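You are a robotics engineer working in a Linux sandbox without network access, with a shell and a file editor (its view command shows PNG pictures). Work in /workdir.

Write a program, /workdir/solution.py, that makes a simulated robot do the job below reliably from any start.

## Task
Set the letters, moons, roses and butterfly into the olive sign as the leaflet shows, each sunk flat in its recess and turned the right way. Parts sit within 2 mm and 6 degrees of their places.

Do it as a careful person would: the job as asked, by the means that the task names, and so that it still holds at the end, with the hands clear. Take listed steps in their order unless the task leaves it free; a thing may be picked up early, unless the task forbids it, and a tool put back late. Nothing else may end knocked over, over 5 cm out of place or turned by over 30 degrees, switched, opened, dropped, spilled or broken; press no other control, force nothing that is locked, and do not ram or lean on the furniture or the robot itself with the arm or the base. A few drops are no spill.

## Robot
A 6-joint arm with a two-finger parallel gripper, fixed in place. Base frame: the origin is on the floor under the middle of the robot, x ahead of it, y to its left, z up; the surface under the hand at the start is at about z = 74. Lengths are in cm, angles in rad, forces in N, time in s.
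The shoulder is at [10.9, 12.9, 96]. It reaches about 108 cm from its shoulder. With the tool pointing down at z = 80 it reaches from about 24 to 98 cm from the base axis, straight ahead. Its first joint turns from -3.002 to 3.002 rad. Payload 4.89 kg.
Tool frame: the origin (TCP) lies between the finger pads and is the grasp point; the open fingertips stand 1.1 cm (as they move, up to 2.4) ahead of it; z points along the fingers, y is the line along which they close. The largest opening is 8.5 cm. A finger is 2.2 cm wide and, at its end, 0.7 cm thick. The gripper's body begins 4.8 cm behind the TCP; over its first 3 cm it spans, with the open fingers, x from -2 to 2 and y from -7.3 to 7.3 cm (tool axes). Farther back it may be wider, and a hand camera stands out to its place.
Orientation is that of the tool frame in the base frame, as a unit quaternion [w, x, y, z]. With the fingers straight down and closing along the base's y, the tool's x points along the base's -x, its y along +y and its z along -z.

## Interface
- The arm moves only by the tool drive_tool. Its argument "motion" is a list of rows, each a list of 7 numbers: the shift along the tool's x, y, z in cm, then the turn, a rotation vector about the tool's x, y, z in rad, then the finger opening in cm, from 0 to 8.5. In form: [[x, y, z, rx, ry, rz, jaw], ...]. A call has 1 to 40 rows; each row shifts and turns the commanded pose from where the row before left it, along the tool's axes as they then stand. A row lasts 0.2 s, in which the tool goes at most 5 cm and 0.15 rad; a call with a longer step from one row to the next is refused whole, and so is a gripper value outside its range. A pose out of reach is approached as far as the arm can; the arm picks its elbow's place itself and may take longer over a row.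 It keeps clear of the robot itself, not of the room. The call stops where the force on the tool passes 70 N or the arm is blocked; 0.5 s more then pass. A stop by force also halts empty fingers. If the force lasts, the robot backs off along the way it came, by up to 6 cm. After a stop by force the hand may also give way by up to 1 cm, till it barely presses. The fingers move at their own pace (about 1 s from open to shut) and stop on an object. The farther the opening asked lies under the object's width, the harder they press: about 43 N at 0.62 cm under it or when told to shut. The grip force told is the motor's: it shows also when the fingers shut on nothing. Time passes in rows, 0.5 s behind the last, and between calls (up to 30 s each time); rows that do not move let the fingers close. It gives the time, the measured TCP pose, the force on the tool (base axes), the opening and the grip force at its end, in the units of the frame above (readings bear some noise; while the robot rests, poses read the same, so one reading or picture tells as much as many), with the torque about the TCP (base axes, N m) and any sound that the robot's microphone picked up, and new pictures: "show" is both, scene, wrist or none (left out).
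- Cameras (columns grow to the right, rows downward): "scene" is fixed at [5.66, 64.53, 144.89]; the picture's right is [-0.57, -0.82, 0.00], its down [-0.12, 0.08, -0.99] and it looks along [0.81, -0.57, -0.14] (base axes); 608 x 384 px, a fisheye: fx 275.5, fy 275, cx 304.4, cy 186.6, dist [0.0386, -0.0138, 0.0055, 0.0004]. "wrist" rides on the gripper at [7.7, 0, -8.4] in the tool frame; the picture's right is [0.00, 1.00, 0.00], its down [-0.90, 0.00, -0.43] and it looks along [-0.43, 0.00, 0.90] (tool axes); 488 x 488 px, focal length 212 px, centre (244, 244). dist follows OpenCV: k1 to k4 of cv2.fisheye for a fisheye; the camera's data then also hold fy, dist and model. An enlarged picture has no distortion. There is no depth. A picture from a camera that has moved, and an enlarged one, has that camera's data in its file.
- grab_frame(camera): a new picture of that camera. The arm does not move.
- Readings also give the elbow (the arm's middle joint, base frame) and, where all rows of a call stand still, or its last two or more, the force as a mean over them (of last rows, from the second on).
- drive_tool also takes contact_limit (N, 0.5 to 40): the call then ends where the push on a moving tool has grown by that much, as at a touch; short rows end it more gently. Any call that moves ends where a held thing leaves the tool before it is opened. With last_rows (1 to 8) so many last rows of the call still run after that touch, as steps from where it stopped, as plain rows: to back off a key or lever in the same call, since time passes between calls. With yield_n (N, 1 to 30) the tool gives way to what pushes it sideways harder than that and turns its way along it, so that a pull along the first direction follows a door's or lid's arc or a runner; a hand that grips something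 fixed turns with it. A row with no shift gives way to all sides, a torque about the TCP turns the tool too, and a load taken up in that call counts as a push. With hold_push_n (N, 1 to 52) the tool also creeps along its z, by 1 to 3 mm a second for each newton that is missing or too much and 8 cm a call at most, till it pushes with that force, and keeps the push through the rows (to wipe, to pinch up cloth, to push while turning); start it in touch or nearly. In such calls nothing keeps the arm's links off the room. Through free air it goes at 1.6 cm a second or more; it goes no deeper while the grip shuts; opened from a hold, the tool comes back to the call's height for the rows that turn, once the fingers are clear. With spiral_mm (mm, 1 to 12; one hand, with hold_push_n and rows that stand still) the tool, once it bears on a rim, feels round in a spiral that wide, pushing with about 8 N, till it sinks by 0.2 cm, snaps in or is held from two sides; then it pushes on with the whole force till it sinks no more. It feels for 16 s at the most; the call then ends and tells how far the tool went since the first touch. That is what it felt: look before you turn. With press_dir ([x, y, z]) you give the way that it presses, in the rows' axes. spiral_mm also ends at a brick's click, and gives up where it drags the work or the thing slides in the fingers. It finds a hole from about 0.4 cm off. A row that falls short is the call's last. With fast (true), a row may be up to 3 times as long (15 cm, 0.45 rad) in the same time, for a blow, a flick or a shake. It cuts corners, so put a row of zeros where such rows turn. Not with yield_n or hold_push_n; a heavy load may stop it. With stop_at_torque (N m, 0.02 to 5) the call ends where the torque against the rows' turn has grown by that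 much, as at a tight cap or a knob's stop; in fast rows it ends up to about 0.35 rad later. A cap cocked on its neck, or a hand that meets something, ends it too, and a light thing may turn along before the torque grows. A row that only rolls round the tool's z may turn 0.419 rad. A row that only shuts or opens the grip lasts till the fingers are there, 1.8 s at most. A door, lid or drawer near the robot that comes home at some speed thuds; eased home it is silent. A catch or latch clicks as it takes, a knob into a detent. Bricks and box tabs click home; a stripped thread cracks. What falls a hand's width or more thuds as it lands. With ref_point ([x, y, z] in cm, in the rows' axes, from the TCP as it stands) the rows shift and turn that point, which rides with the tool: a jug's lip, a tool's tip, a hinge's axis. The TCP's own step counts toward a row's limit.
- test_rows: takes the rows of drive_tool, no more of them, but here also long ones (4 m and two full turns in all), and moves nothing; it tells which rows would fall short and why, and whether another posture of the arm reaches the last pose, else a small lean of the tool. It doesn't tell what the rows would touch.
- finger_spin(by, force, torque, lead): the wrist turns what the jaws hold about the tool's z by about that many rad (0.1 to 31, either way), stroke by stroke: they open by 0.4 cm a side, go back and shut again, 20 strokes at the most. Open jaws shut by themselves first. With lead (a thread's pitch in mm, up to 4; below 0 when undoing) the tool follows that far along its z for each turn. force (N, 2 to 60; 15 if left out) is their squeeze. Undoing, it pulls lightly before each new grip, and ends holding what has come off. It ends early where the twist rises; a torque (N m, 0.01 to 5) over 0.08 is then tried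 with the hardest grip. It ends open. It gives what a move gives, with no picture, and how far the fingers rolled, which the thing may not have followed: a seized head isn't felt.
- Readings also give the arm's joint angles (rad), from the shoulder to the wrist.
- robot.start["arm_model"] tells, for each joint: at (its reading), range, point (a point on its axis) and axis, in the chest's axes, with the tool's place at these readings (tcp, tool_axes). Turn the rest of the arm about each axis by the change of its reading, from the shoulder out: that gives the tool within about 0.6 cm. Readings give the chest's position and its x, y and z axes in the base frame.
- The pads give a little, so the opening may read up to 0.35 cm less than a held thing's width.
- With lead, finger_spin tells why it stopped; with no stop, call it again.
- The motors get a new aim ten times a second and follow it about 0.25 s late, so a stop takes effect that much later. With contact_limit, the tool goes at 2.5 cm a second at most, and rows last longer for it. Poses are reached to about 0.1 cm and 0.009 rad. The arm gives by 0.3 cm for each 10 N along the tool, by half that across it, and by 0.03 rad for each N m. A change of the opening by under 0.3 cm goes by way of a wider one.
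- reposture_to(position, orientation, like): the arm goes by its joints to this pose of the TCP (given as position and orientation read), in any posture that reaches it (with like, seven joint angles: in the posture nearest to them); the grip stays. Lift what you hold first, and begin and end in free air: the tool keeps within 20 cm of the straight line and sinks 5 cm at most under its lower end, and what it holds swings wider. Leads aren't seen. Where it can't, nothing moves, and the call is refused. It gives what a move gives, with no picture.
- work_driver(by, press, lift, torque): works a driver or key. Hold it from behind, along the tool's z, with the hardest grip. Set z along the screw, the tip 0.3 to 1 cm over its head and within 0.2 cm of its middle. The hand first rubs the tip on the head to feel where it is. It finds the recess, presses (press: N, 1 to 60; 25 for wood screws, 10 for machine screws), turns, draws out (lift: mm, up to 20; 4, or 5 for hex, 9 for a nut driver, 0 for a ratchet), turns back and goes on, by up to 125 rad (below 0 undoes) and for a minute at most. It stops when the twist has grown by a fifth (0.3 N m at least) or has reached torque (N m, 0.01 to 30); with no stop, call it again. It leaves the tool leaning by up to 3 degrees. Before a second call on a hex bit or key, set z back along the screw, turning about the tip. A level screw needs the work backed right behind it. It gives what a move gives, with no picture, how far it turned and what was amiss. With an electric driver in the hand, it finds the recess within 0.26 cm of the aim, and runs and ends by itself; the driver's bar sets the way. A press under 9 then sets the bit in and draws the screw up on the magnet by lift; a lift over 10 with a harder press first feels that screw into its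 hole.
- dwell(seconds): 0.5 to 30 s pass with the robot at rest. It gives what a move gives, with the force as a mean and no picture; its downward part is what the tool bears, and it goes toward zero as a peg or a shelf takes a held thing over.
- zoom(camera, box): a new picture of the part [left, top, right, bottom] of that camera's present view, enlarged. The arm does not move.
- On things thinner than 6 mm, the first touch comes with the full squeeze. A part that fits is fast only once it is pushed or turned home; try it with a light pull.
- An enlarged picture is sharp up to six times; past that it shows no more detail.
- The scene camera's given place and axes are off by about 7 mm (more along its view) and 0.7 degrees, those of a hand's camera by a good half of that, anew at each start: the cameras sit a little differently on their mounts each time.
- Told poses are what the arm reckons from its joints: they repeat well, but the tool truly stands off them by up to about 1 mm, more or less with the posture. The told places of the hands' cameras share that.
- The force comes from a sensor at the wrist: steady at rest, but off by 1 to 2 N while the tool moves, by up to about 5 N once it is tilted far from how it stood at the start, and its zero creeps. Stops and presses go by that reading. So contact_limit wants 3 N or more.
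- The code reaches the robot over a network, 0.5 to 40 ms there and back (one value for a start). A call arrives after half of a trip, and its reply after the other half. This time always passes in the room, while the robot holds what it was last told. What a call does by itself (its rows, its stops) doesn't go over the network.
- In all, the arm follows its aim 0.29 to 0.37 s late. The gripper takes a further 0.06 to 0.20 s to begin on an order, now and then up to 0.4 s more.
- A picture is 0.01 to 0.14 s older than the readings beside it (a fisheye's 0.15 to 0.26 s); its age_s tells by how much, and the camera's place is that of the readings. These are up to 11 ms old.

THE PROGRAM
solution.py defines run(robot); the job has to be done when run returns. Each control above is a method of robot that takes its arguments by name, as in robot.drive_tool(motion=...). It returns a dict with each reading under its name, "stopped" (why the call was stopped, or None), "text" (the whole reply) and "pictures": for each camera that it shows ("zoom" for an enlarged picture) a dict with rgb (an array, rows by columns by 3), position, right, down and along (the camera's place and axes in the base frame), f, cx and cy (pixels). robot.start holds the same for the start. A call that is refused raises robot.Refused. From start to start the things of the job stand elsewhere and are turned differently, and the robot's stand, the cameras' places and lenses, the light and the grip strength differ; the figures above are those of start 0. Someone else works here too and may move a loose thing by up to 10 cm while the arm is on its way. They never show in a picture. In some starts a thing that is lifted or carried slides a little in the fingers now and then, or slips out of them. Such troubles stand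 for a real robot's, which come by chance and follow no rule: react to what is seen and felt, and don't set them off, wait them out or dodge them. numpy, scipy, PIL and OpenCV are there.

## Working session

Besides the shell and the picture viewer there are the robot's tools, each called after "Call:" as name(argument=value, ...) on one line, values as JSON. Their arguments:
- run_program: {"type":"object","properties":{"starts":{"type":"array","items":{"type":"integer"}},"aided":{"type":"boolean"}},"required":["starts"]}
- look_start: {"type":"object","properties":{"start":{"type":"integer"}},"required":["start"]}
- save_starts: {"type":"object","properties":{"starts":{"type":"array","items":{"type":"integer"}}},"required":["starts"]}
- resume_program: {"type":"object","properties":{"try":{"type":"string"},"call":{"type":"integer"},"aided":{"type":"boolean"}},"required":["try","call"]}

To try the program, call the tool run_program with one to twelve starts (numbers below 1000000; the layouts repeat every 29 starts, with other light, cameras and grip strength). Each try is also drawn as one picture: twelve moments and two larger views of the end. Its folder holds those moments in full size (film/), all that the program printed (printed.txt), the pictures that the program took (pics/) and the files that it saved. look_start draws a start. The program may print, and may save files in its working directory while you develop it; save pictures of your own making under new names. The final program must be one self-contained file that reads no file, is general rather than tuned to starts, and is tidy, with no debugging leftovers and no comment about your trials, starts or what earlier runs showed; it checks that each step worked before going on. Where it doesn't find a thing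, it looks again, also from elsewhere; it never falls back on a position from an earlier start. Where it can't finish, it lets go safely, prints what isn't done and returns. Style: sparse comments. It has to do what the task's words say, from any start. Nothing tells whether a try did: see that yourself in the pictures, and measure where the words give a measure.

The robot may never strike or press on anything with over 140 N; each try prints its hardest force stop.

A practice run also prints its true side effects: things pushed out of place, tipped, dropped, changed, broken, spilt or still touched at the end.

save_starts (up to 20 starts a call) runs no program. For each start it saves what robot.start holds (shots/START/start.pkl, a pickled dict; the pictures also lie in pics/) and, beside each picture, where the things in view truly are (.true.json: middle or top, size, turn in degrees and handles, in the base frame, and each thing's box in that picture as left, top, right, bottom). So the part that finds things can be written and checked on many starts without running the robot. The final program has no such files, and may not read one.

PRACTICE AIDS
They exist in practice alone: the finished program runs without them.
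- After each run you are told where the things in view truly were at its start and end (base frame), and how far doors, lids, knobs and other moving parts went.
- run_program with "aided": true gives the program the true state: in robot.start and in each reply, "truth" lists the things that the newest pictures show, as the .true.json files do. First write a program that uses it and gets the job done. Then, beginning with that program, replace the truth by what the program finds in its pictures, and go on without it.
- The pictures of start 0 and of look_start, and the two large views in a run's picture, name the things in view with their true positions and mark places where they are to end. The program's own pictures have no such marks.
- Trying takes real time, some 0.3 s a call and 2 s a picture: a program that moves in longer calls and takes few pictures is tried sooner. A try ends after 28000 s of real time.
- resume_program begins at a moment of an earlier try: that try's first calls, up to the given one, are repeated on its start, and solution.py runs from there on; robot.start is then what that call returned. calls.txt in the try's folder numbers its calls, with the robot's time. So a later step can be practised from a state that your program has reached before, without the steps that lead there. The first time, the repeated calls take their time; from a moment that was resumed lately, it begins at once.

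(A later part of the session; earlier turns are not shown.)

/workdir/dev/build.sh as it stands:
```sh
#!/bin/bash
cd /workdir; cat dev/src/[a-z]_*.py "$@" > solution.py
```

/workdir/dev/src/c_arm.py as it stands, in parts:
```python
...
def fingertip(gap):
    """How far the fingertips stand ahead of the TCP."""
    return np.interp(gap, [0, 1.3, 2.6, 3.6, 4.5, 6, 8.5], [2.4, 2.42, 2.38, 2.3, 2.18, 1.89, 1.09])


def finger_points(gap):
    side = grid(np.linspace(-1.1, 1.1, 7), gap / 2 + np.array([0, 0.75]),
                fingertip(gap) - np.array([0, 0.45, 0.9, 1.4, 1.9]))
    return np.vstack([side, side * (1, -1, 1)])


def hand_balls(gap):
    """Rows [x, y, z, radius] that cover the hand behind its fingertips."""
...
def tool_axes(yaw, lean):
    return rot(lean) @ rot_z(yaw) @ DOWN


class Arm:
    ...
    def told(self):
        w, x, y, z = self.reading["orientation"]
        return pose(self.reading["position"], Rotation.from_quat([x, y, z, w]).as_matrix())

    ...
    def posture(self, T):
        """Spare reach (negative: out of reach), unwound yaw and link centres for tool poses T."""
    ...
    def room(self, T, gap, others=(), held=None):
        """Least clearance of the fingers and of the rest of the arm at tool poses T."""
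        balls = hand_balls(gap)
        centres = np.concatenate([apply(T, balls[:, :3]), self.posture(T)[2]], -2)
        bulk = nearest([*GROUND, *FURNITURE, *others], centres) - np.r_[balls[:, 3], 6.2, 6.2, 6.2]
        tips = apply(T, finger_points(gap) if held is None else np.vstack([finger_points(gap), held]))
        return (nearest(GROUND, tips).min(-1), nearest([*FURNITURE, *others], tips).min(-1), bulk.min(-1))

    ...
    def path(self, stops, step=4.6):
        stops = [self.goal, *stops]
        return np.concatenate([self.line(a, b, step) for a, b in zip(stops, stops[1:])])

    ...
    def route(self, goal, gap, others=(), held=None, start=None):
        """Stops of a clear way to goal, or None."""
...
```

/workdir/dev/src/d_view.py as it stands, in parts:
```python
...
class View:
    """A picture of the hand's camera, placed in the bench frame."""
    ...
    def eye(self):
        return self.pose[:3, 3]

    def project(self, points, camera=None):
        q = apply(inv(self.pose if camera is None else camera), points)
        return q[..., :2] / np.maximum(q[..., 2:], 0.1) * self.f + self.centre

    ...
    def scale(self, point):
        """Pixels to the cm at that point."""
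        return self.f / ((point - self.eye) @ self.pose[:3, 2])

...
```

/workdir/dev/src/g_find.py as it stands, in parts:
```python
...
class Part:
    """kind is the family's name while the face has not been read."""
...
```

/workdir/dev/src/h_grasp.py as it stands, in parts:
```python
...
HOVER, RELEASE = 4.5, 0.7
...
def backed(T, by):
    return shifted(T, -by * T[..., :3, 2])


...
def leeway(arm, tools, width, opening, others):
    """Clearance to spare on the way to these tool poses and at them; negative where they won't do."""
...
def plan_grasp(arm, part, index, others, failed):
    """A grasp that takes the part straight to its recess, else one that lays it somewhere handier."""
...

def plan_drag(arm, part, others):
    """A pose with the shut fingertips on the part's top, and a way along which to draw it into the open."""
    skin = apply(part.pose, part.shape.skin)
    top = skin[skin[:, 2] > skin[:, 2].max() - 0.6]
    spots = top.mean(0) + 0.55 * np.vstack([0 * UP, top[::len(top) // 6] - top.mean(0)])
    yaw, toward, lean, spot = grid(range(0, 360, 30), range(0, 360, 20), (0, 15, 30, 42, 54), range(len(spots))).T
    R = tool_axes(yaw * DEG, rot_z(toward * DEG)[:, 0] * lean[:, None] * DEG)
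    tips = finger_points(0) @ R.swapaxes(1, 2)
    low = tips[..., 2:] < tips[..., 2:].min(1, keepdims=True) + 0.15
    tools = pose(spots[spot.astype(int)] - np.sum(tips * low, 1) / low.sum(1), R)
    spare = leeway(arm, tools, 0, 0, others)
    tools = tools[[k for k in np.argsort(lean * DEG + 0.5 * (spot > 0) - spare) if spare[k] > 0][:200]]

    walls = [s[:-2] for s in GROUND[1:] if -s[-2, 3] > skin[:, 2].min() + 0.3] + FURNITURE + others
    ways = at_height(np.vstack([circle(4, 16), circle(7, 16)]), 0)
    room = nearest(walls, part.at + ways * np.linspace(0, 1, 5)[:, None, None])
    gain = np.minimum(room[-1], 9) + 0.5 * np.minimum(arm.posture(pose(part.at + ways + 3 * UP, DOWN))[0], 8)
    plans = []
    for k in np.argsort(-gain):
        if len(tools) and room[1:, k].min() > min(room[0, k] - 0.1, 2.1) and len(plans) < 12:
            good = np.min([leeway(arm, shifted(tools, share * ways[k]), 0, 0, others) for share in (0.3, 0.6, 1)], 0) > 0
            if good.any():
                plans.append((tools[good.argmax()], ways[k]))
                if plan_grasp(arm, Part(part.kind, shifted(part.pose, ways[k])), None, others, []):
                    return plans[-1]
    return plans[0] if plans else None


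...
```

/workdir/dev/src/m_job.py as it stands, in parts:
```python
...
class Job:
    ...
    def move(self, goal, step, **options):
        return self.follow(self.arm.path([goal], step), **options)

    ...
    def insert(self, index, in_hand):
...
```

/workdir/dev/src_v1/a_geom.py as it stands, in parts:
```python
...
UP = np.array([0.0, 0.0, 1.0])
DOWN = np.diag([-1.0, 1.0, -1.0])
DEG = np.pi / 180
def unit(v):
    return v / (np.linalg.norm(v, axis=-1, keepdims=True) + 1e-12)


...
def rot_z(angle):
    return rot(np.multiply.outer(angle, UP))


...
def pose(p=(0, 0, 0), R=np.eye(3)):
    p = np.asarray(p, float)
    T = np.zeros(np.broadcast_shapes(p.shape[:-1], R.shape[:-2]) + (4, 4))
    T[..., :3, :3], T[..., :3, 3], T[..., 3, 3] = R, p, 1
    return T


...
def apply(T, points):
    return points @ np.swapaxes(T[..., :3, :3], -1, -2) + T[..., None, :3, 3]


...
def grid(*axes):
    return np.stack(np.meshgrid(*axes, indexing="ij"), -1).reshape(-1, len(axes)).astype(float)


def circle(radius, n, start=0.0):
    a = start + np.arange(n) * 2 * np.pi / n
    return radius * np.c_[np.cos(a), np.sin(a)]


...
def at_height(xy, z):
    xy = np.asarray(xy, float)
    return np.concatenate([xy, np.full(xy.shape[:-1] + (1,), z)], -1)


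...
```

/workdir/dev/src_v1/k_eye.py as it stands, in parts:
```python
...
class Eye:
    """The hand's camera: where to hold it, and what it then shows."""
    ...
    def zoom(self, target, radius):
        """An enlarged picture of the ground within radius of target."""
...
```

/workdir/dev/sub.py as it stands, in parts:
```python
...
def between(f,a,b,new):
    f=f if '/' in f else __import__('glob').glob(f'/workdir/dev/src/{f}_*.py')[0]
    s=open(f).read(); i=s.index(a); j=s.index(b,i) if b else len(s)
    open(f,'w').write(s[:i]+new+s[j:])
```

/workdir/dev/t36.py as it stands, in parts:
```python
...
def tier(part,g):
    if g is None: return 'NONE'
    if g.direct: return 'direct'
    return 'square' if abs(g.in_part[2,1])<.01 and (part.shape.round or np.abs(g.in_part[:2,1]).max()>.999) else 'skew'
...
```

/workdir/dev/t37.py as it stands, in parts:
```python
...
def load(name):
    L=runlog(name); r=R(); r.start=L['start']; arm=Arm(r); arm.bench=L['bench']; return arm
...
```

View /workdir/dev/m1.png

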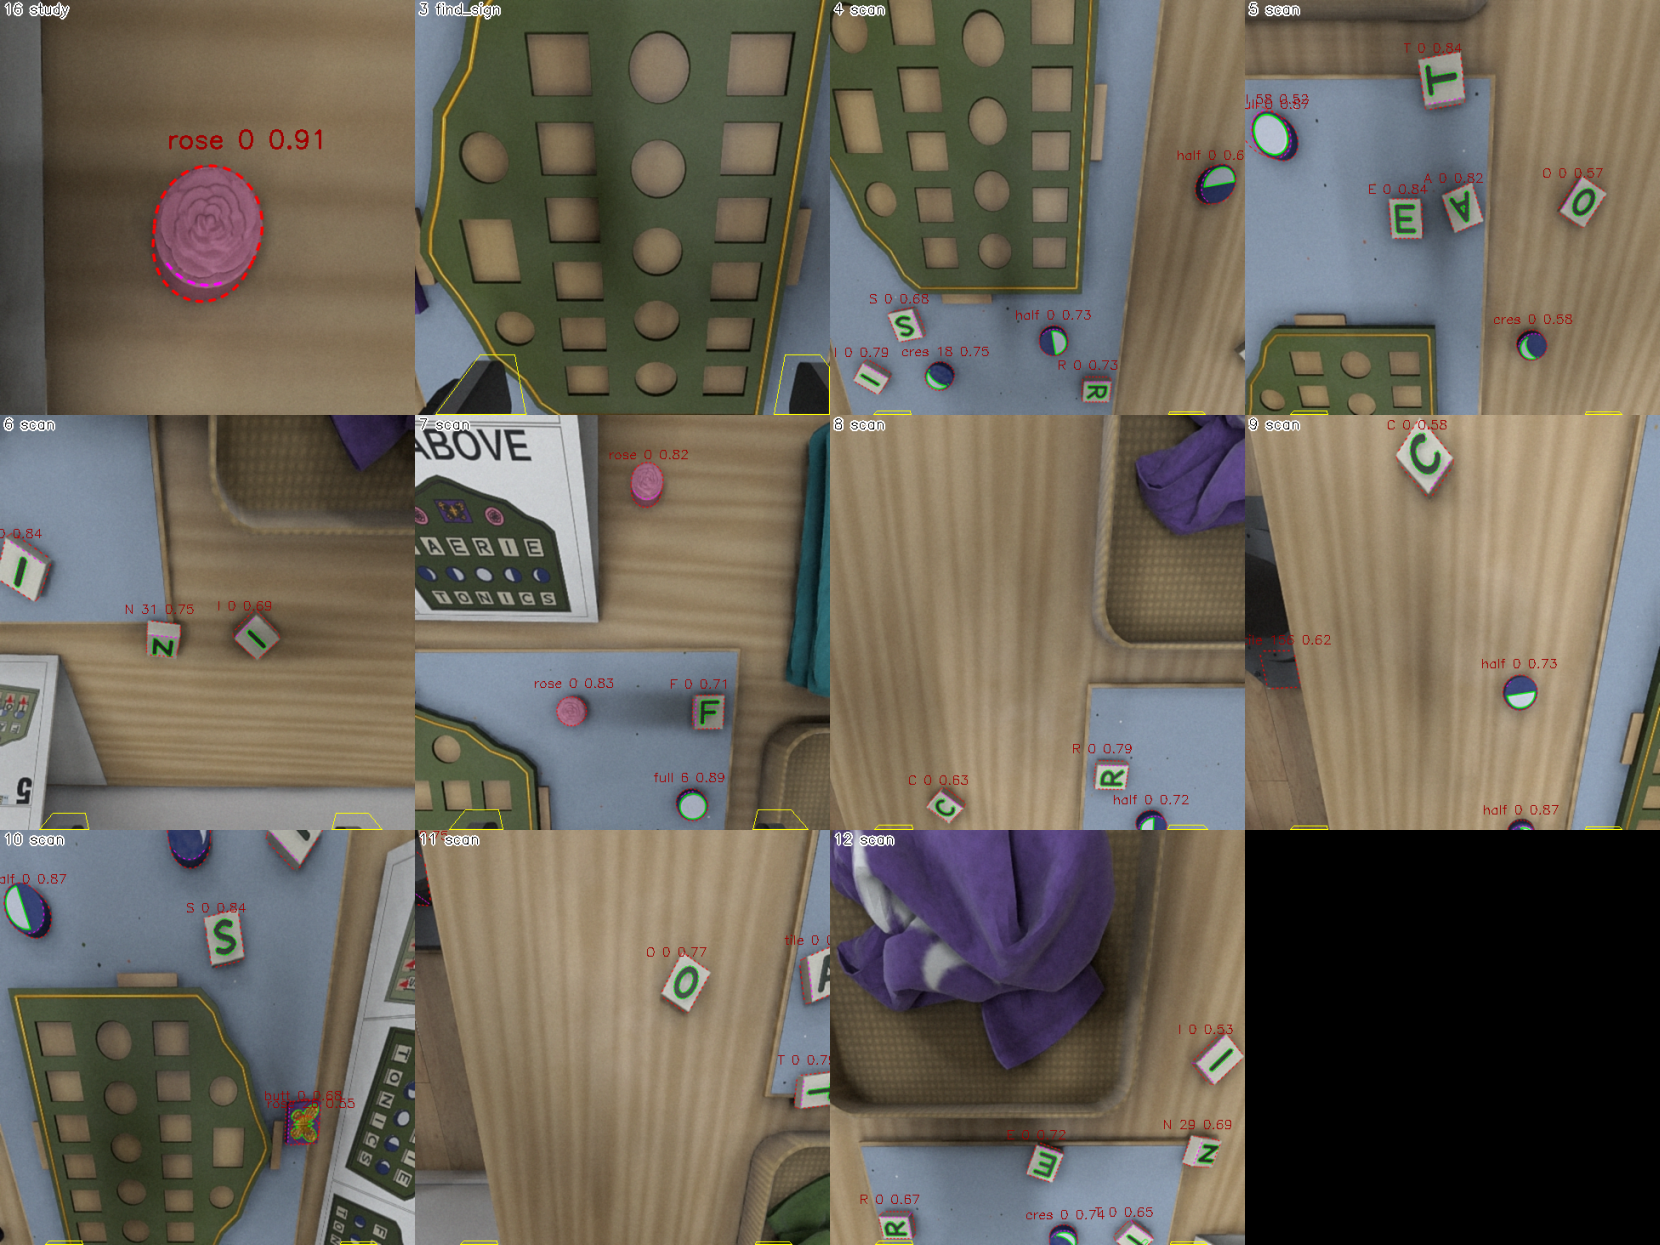

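```bash
cd /workdir; dev/build.sh; cat > dev/t40.py <<'E'
from t37 import *
arm=load('016_start119'); print(arm.base, arm.span, arm.offset, arm.hand, arm.wrist, arm.roll_limit)
p=Part('rose',pose((24,31.53,-1.85)))
print('dist',np.linalg.norm((p.at-arm.base)[:2]))
yaw, toward, lean = grid(range(0, 360, 10), range(0, 360, 10), (0,12,24,30,36,42,48,54,60)).T * DEG
Rr = tool_axes(yaw, lean[:, None] * np.c_[np.cos(toward), np.sin(toward), 0 * toward])
top=p.at+.65*UP
tips = finger_points(0) @ Rr.swapaxes(1, 2); low = tips[..., 2:] < tips[..., 2:].min(1, keepdims=True) + 0.15
tools = pose(top - np.sum(tips * low, 1) / low.sum(1), Rr)
g,t,b=arm.room(tools,0,[]); sp=arm.posture(tools)[0]
for l in np.unique(lean):
    m=lean==l
    k=np.flatnonzero(m)[np.argmax(np.minimum(np.minimum(t,b),sp)[m])]
    print(round(l/DEG),'best',round(yaw[k]/DEG),round(toward[k]/DEG),'tips',t[k].round(2),'bulk',b[k].round(2),'spare',sp[k].round(2),'z',tools[k,:3,2].round(2), 'maxspare',sp[m].max().round(1))
E
cd dev; python t40.py
```

```text
[-16.28839208 -66.88905113  19.48799702] 81.7014352603714 13.395014999999999 24.20800050625738 10.000266450183677 3.05433
dist 106.34596447920319
0 best 0 0 tips 1.7 bulk -3.08 spare -13.98 z [ 0.  0. -1.] maxspare -14.0
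12 best 140 340 tips 1.49 bulk -3.13 spare -9.15 z [ 0.07  0.2  -0.98] maxspare -9.2
24 best 340 340 tips 1.64 bulk -3.02 spare -4.42 z [ 0.14  0.38 -0.91] maxspare -4.4
30 best 160 340 tips 1.61 bulk -2.13 spare -2.37 z [ 0.17  0.47 -0.87] maxspare -2.4
36 best 170 0 tips 1.36 bulk -0.78 spare -1.39 z [ 0.    0.59 -0.81] maxspare -0.6
42 best 160 0 tips 1.25 bulk -0.93 spare -0.04 z [ 0.    0.67 -0.74] maxspare 0.8
48 best 170 10 tips 1.22 bulk 0.19 spare -0.14 z [-0.13  0.73 -0.67] maxspare 1.8
54 best 180 350 tips 2.17 bulk -0.37 spare 1.98 z [ 0.14  0.8  -0.59] maxspare 2.5
60 best 340 0 tips 1.29 bulk -0.93 spare 1.61 z [ 0.    0.87 -0.5 ] maxspare 2.7
```

```bash
cd /workdir; ls runs/016_start119 runs/016_start119/film shots/3/pics; ls runs/016_start119/pics | head -5; python - <<'E'
import json
d=json.load(open('/workdir/shots/3/pics/000_scene.true.json')) if __import__('os').path.exists('/workdir/shots/3/pics/000_scene.true.json') else None
print(str(d)[:300])
import glob
for f in glob.glob('/workdir/shots/3/pics/*.true.json'):
    d=json.load(open(f)); L=d if isinstance(d,list) else d.get('things',d)
    print(f,[ (t.get('name'),t.get('middle')) for t in L if 'rose' in str(t.get('name'))])
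E
python - <<'E'
import cv2,glob,numpy as np
a=cv2.imread(glob.glob('/workdir/shots/3/pics/*scene.png')[0]); b=cv2.imread(sorted(glob.glob('/workdir/runs/016_start119/film/*'))[0]); c=cv2.imread(sorted(glob.glob('/workdir/runs/016_start119/film/*'))[-1])
print(a.shape,b.shape,c.shape)
ims=[cv2.resize(x[100:384,380:608],None,fx=2.4,fy=2.4,interpolation=cv2.INTER_CUBIC) for x in (a,b,c) if x.shape==a.shape]
cv2.imwrite('/workdir/dev/m1.png',np.hstack(ims))
E
```

```text
runs/016_start119:
calls.txt
film
film.png
log.pkl
notes.txt
pics
printed.txt
solution.py

runs/016_start119/film:
00_0s.png
01_37s.png
02_64s.png
03_99s.png
04_142s.png
05_213s.png
06_274s.png
07_395s.png
08_548s.png
09_718s.png
10_802s.png
11_918s.png

shots/3/pics:
000_scene.json
000_scene.png
000_scene.true.json
000_wrist.json
000_wrist.png
000_wrist.true.json
000_scene.json
000_scene.png
000_wrist.json
000_wrist.png
002_zoom.json
{'time_s': 0.0, 'things': [{'name': 'letter f tile', 'centre': [85.7, -46.5, 75.7], 'size': [2.6, 3.0, 1.3], 'yaw': -89.0, 'tilt': 0, 'foot_top_z': [75.1, 76.4], 'box': [424, 234, 433, 240]}, {'name': 'letter a tile', 'centre': [61.9, -40.4, 75.7], 'size': [2.6, 3.0, 1.3], 'yaw': 21.0, 'tilt': 0, 'f
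/workdir/shots/3/pics/000_wrist.true.json []
/workdir/shots/3/pics/000_scene.true.json []
(384, 608, 3) (400, 640, 3) (400, 640, 3)
```

View /workdir/dev/m1.png

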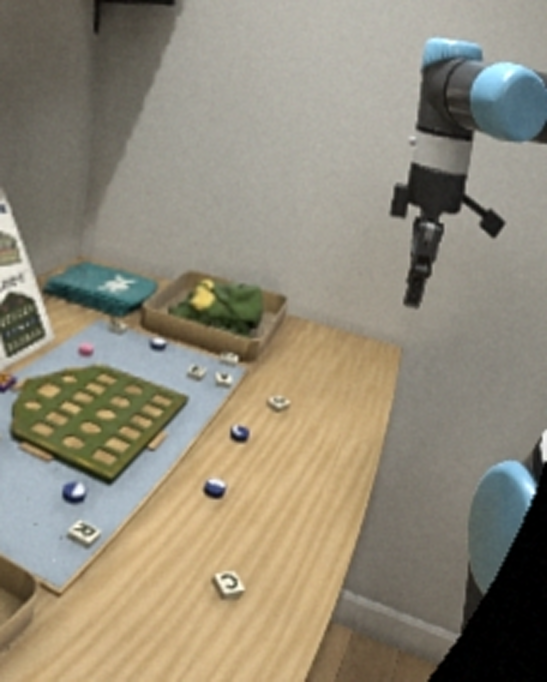

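```bash
cd /workdir; python - <<'E'
import cv2,glob,numpy as np
fs=sorted(glob.glob('/workdir/runs/016_start119/film/*'))
ims=[cv2.resize(cv2.imread(f)[150:400,440:640],None,fx=2.6,fy=2.6,interpolation=cv2.INTER_CUBIC) for f in (fs[0],fs[5],fs[-1])]
w=cv2.imread('/workdir/runs/016_start119/pics/000_wrist.png'); w=cv2.resize(w,(650,650))
cv2.imwrite('/workdir/dev/m1.png',np.hstack(ims+[w]))
E
```

```text
(no output)
```

View /workdir/dev/m1.png

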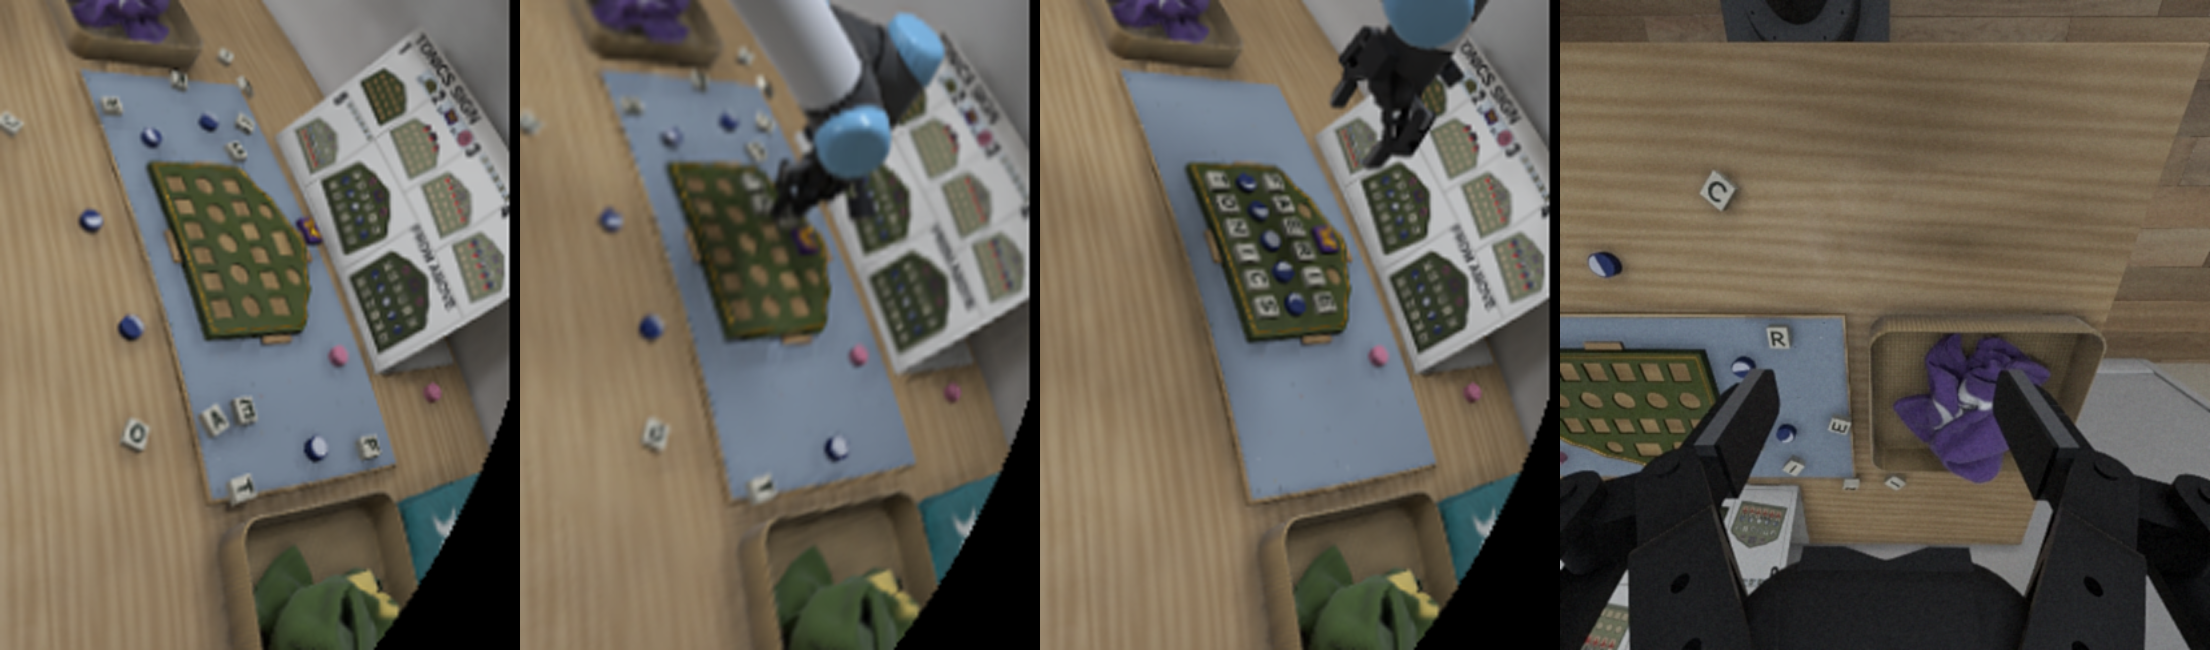

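```bash
cd /workdir; cat > dev/e7.py <<'E'
import pickle
def run(robot):
    arm = Arm(robot); arm.bench = np.eye(4)
    cam = robot.start["pictures"]["scene"]; c = np.array(cam["position"]); out = []
    at = np.array([55.0, 25.0, 118.0])
    d = at - c; az = np.arctan2(d[1], d[0])
    for yaw, gap in ((az, 0), (az, 3), (az + np.pi / 2, 0), (az + np.pi/2, 8.5)):
        arm.move(pose(at, rot_z(yaw) @ DOWN), gap=gap, rest=6)
        p = at + (0, 0, 12) - c
        q = np.array([p @ cam["right"], p @ cam["down"], p @ cam["along"]])
        th = np.arctan2(np.hypot(*q[:2]), q[2]); uv = q[:2] / np.hypot(*q[:2]) * th * cam["f"] + (cam["cx"], cam["cy"])
        r = robot.zoom(camera="scene", box=[int(uv[0] - 75), int(uv[1] - 75), int(uv[0] + 75), int(uv[1] + 75)])
        out.append((r["pictures"]["zoom"], arm.told(), arm.reading["finger_gap"]))
    pickle.dump(out, open("hand.pkl", "wb"))
E
dev/build.sh dev/e7.py
```

```text
(no output)
```

Call:
run_program(starts=[0], aided=true)

```text
start 0: the program ran to its end; ended at 14 s after 8 calls; force stops 0; side effects: none; picture: runs/017_start0/film.png
truly, at the start (base frame, cm): letter f tile middle [50.1, -13.6, 74.6], turned -13.0 degrees; letter a tile middle [78.0, -17.5, 75.7], turned 108.0 degrees; letter e tile middle [62.9, 40.8, 75.7], turned 176.0 degrees; letter r tile middle [51.0, 41.3, 74.6], turned 82.0 degrees; letter i tile middle [78.1, 30.3, 75.7], turned -58.0 degrees; letter e tile middle [67.3, -3.7, 75.7], turned -161.0 degrees; letter t tile middle [66.8, -20.3, 75.3], turned -179.0 degrees; letter o tile middle [80.0, -11.5, 75.7], turned -31.0 degrees; letter n tile middle [99.8, 40.4, 74.6], turned -60.0 degrees; letter i tile middle [86.0, 37.5, 75.7], turned 16.0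 degrees; letter c tile middle [91.3, 48.2, 74.6], turned -3.0 degrees; letter s tile middle [56.9, 35.4, 75.7], turned 87.0 degrees; crescent moon middle [73.7, 37.6, 75.7], turned -94.0 degrees; half moon middle [53.4, 22.6, 75.2], turned 146.0 degrees; full moon middle [71.7, -13.1, 75.7], turned 157.0 degrees; half moon middle [68.5, 32.2, 75.7], turned 123.0 degrees
truly, at the end (base frame, cm): letter f tile middle [50.1, -13.6, 74.6], turned -13.0 degrees; letter a tile middle [78.0, -17.5, 75.7], turned 108.0 degrees; letter e tile middle [62.9, 40.8, 75.7], turned 176.0 degrees; letter r tile middle [51.0, 41.3, 74.6], turned 82.0 degrees; letter i tile middle [78.1, 30.3, 75.7], turned -58.0 degrees; letter e tile middle [67.3, -3.7, 75.7], turned -161.0 degrees; letter t tile middle [66.8, -20.3, 75.3], turned -179.0 degrees; letter o tile middle [80.0, -11.5, 75.7], turned -31.0 degrees; letter n tile middle [99.8, 40.4, 74.6], turned -60.0 degrees; letter i tile middle [86.0, 37.5, 75.7], turned 16.0 degrees; letter c tile middle [91.3, 48.2, 74.6], turned -3.0 degrees; letter s tile middle [56.9, 35.4, 75.7], turned 87.0 degrees; crescent moon middle [73.7, 37.6, 75.7], turned -94.0 degrees; half moon middle [53.4, 22.6, 75.2], turned 146.0 degrees; full moon middle [71.7, -13.1, 75.7], turned 157.0 degrees; half moon middle [68.5, 32.2, 75.7], turned 123.0 degrees
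```

```bash
cd /workdir; dev/build.sh; cat > dev/t41.py <<'E'
from t37 import *
out=pickle.load(open('/workdir/runs/017_start0/hand.pkl','rb')); ims=[]
for pic,T,gap in out:
    v=View(pic,np.eye(4),np.eye(4)); im=cv2.resize(pic['rgb'][...,::-1],None,fx=1.6,fy=1.6,interpolation=cv2.INTER_CUBIC)
    im=np.uint8(255*(im/255.)**0.6)
    if 'grid' in sys.argv:
        ax=0 if abs(unit(v.eye-T[:3,3])@T[:3,0])<.5 else 1
        for z in range(-26,4,2):
            for u in range(-12,13,2):
                p=np.zeros(3); p[ax]=u; p[2]=z; q=(v.project(apply(T,p[None]))[0]+.5)*1.6
                cv2.circle(im,tuple(np.int32(q)),2 if u and z else 3,(0,0,255) if u%10 and z%10 else (0,255,255),-1)
    else:
      for b in hand_balls(gap):
        c=apply(T,b[None,:3]); q=(v.project(c)[0]+.5)*1.6; cv2.circle(im,tuple(np.int32(q)),int(b[3]*v.scale(c[0])*1.6),(0,255,0),1)
      for q in (v.project(apply(T,finger_points(gap)))+.5)*1.6: cv2.circle(im,tuple(np.int32(q)),1,(0,0,255),-1)
    h,w=im.shape[:2]; ims.append(im[:,w//2-250:w//2+250])
cv2.imwrite('/workdir/dev/m1.png',np.hstack(ims))
E
cd dev; python t41.py
```

```text
(no output)
```

View /workdir/dev/m1.png

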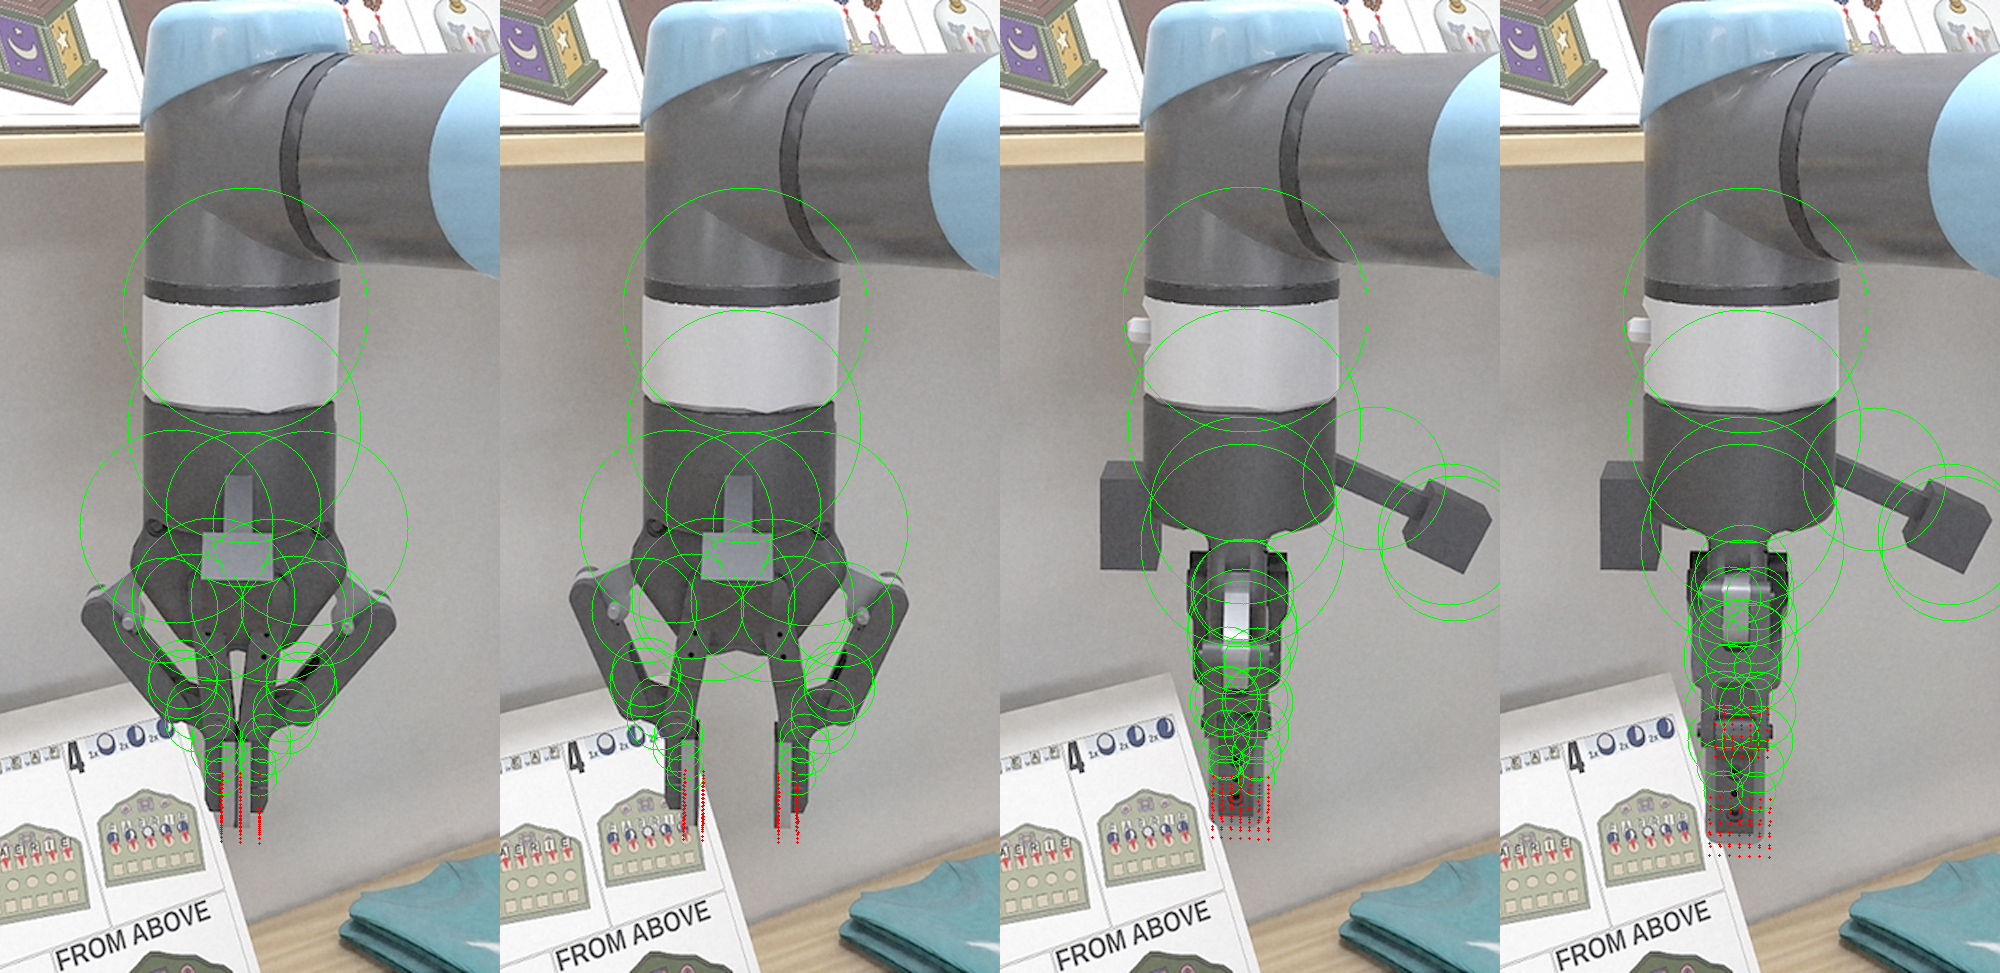

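```bash
cd /workdir; cat dev/sub.py; python - <<'E'
import sys; sys.path.insert(0,'/workdir/dev')
from sub import *
between('c','def hand_balls(gap):','def tool_axes','''def hand_balls(gap):
    """Rows [x, y, z, radius] that cover the hand behind its fingertips."""
    h, tip = gap / 2, fingertip(gap)
    swing = 0.7 - np.arcsin((h - 0.55) / 5.75)
    knee = np.array([0, 3.06 + 3.17 * np.cos(swing - 0.12), -8.37 + 3.17 * np.sin(swing - 0.12), 0.95])
    quarter = [(0.6, h + 0.7, tip - 2.5, 0.75), (0.6, h + 0.7, tip - 3.5, 0.85), (0.7, h + 0.8, tip - 4.6, 0.9),
               *np.linspace((0.6, h + 2.2, tip - 4.9, 1.0), knee + (0.3, 0, 0, 0), 4),
               *np.linspace((1.2, h + 0.8, tip - 5.3, 0.9), (1.2, 1.3, -7.6, 0.9), 3),
               (0.6, 3, -8.4, 1.5), (1.3, 1.3, -11, 2.5)]
    sides = np.vstack([np.multiply(quarter, (x, y, 1, 1)) for x, y in grid((1, -1), (1, -1))])
    return np.vstack([sides, (0, 0, -6.2, 1.9), (8.2, 0, -9.4, 2.3), (5.2, 0, -11.6, 1.6), (-4.4, 0, -9.3, 1.9),
                      (-4.4, 0, -11.3, 1.9), (0, 0, -14.5, 4.3), (0, 0, -18.3, 4.8)])


''')
E
dev/build.sh; sed -i 's/v=View(pic,np.eye(4),np.eye(4));/v=View(pic,np.eye(4),np.eye(4)); v.centre=v.centre+(-2.2,-9);/' dev/t41.py; cd dev; python t41.py
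```

```text
def sub(f,*pairs):
    f=f if '/' in f else __import__('glob').glob(f'/workdir/dev/src/{f}_*.py')[0]
    s=open(f).read()
    for a,b in pairs:
        assert a in s,(f,a); s=s.replace(a,b)
    open(f,'w').write(s)
def between(f,a,b,new):
    f=f if '/' in f else __import__('glob').glob(f'/workdir/dev/src/{f}_*.py')[0]
    s=open(f).read(); i=s.index(a); j=s.index(b,i) if b else len(s)
    open(f,'w').write(s[:i]+new+s[j:])
```

View /workdir/dev/m1.png

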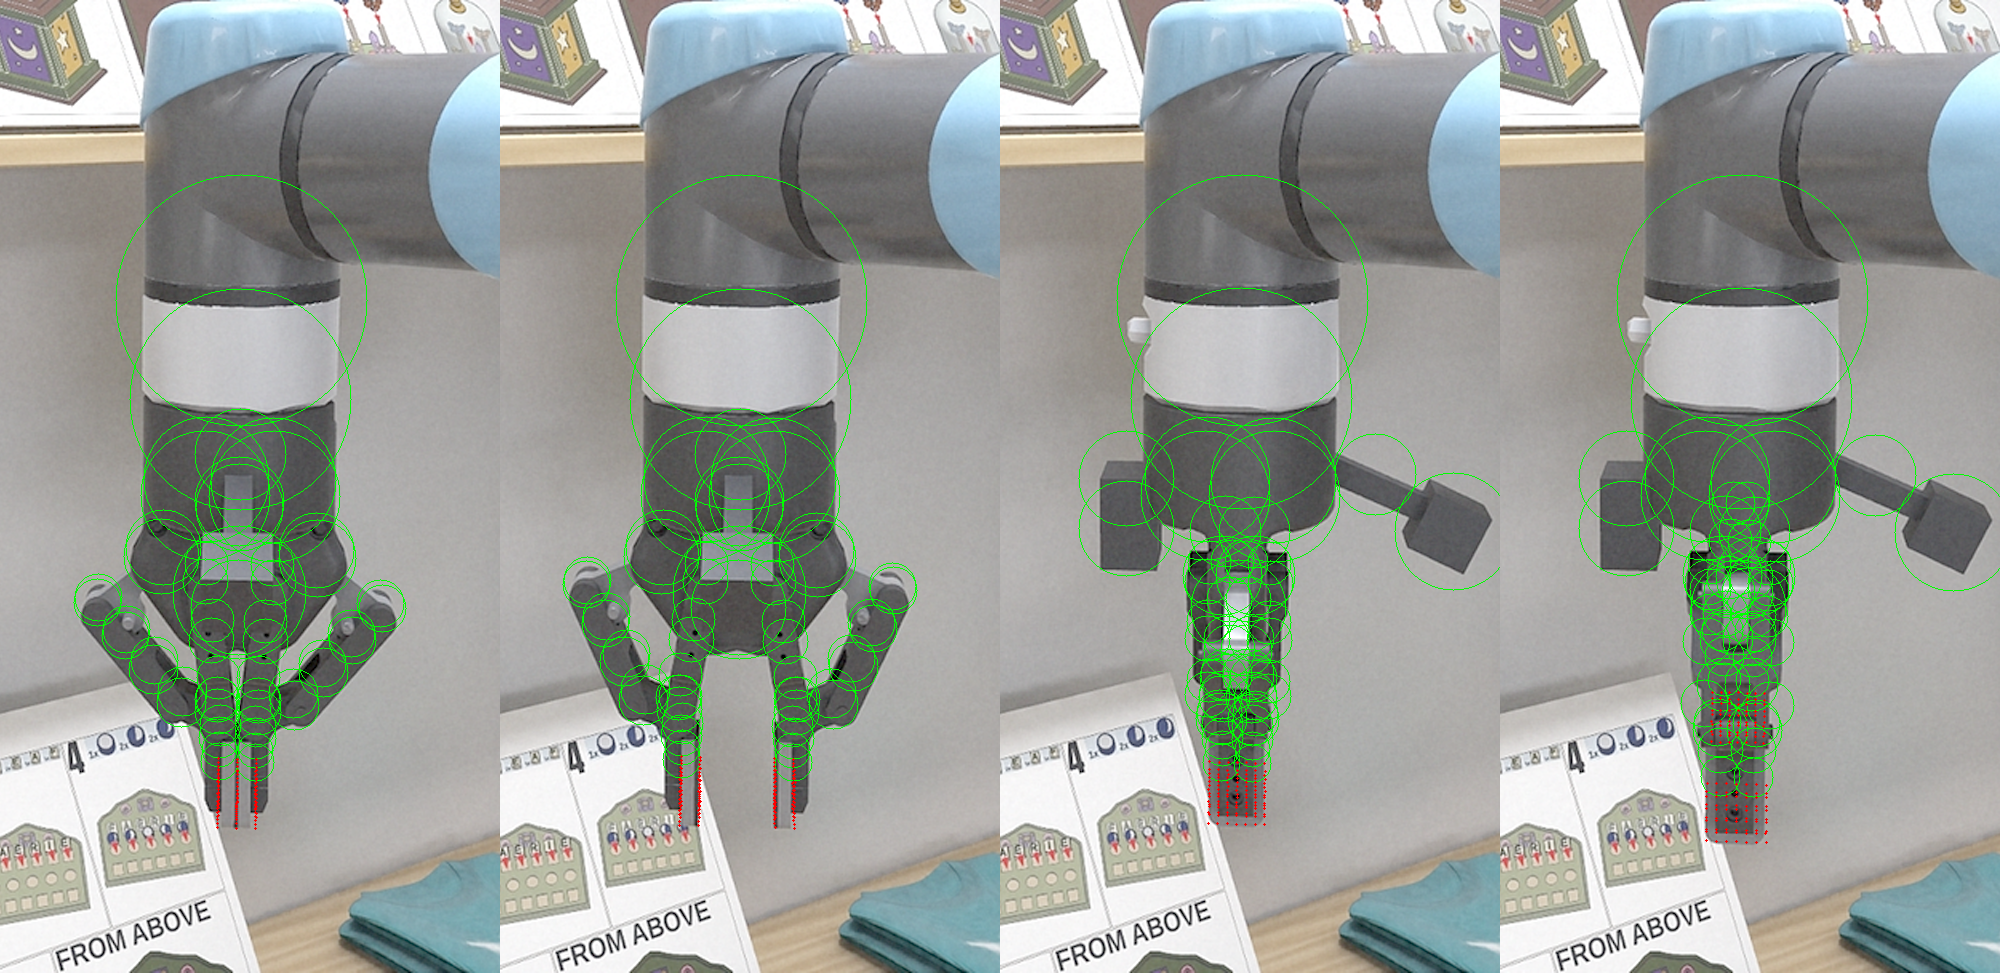

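```bash
cd /workdir; python - <<'E'
import sys; sys.path.insert(0,'/workdir/dev')
from sub import *
between('h','def plan_drag(arm, part, others):','    walls = [','''def touches(arm, part, others):
    """Tool poses with the shut fingertips on the part's top, the best first."""
    skin = apply(part.pose, part.shape.skin)
    top = skin[skin[:, 2] > skin[:, 2].max() - 0.6]
    random, limits = np.random.default_rng(0), np.array([4, 1.05, 1.05, 1, 1])
    x = random.uniform(-limits, limits, (3000, 5))
    for spread in (0.12, 0.06, 0.03, 0):
        R = tool_axes(x[:, 0], at_height(x[:, 1:3], 0))
        tips = finger_points(0) @ R.swapaxes(1, 2)
        low = tips[..., 2:] < tips[..., 2:].min(1, keepdims=True) + 0.15
        lean, off = np.linalg.norm(x[:, 1:3], axis=1), np.minimum(np.linalg.norm(x[:, 3:], axis=1), 1)
        spots = top.mean(0) + 0.6 * off[:, None] * (top[np.argmax(x[:, 3:] @ top[:, :2].T, 1)] - top.mean(0))
        tools = pose(spots - np.sum(tips * low, 1) / low.sum(1), R)
        spare = np.minimum(leeway(arm, tools, 0, 0, others), 10 * (1.05 - lean))
        best = np.argsort(0.3 * lean + 0.1 * off - spare)[:150]
        x = np.vstack([x[best], *(x[best] + random.normal(0, spread, (8, 150, 5)) * (2, 1, 1, 3, 3))])
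    return tools[best[spare[best] > 0]]


def plan_drag(arm, part, others):
    """A touch on the part's top, and a way along which to draw it into the open."""
    tools, skin = touches(arm, part, others), apply(part.pose, part.shape.skin)
''')
E
dev/build.sh; cat > dev/t40.py <<'E'
from t37 import *
for name,kind,at in (('016_start119','rose',(24,31.53)),('015_start13','C',(-24.1,34.6)),('015_start13','C',(-24.1,36)),('016_start119','rose',(23,33))):
    arm=load(name); p=Part(kind,pose((*at,-1.85))); t0=time.time()
    T=touches(arm,p,[]); print(at,len(T),time.time()-t0, tier(p,plan_grasp(arm,p,None,[],[])))
    d=plan_drag(arm,p,[])
    if d:
        T=d[0]; print(' z',T[:3,2].round(2),'x',T[:3,0].round(2),'way',d[1].round(1),np.round(arm.room(T,0),2),arm.posture(T)[0].round(2),(apply(T,2.4*UP[None])[0]-p.at).round(2),time.time()-t0)
        E=Eye.__new__(Eye); print(' route',arm.route(backed(T,HOVER),0,[],start=pose((0,0,8),DOWN)) is not None)
E
cd dev; python t40.py
```

```text
(24, 31.53) 149 0.33878636360168457 NONE
 z [ 0.08  0.73 -0.68] x [ 0.99 -0.01  0.11] way [ 4.9 -4.9  0. ] [1.24 2.72 0.77] 1.15 [1.17 0.12 1.25] 0.8238711357116699
 route True
(-24.1, 34.6) 85 0.2453756332397461 NONE
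 z [ 0.2   0.72 -0.66] x [ 0.96 -0.29 -0.02] way [-4.9 -4.9  0. ] [1.28 1.07 0.42] 1.04 [ 0.93 -0.43  1.21] 0.6593184471130371
 route False
(-24.1, 36) 0 0.19811773300170898 NONE
(23, 33) 0 0.20122933387756348 NONE
```

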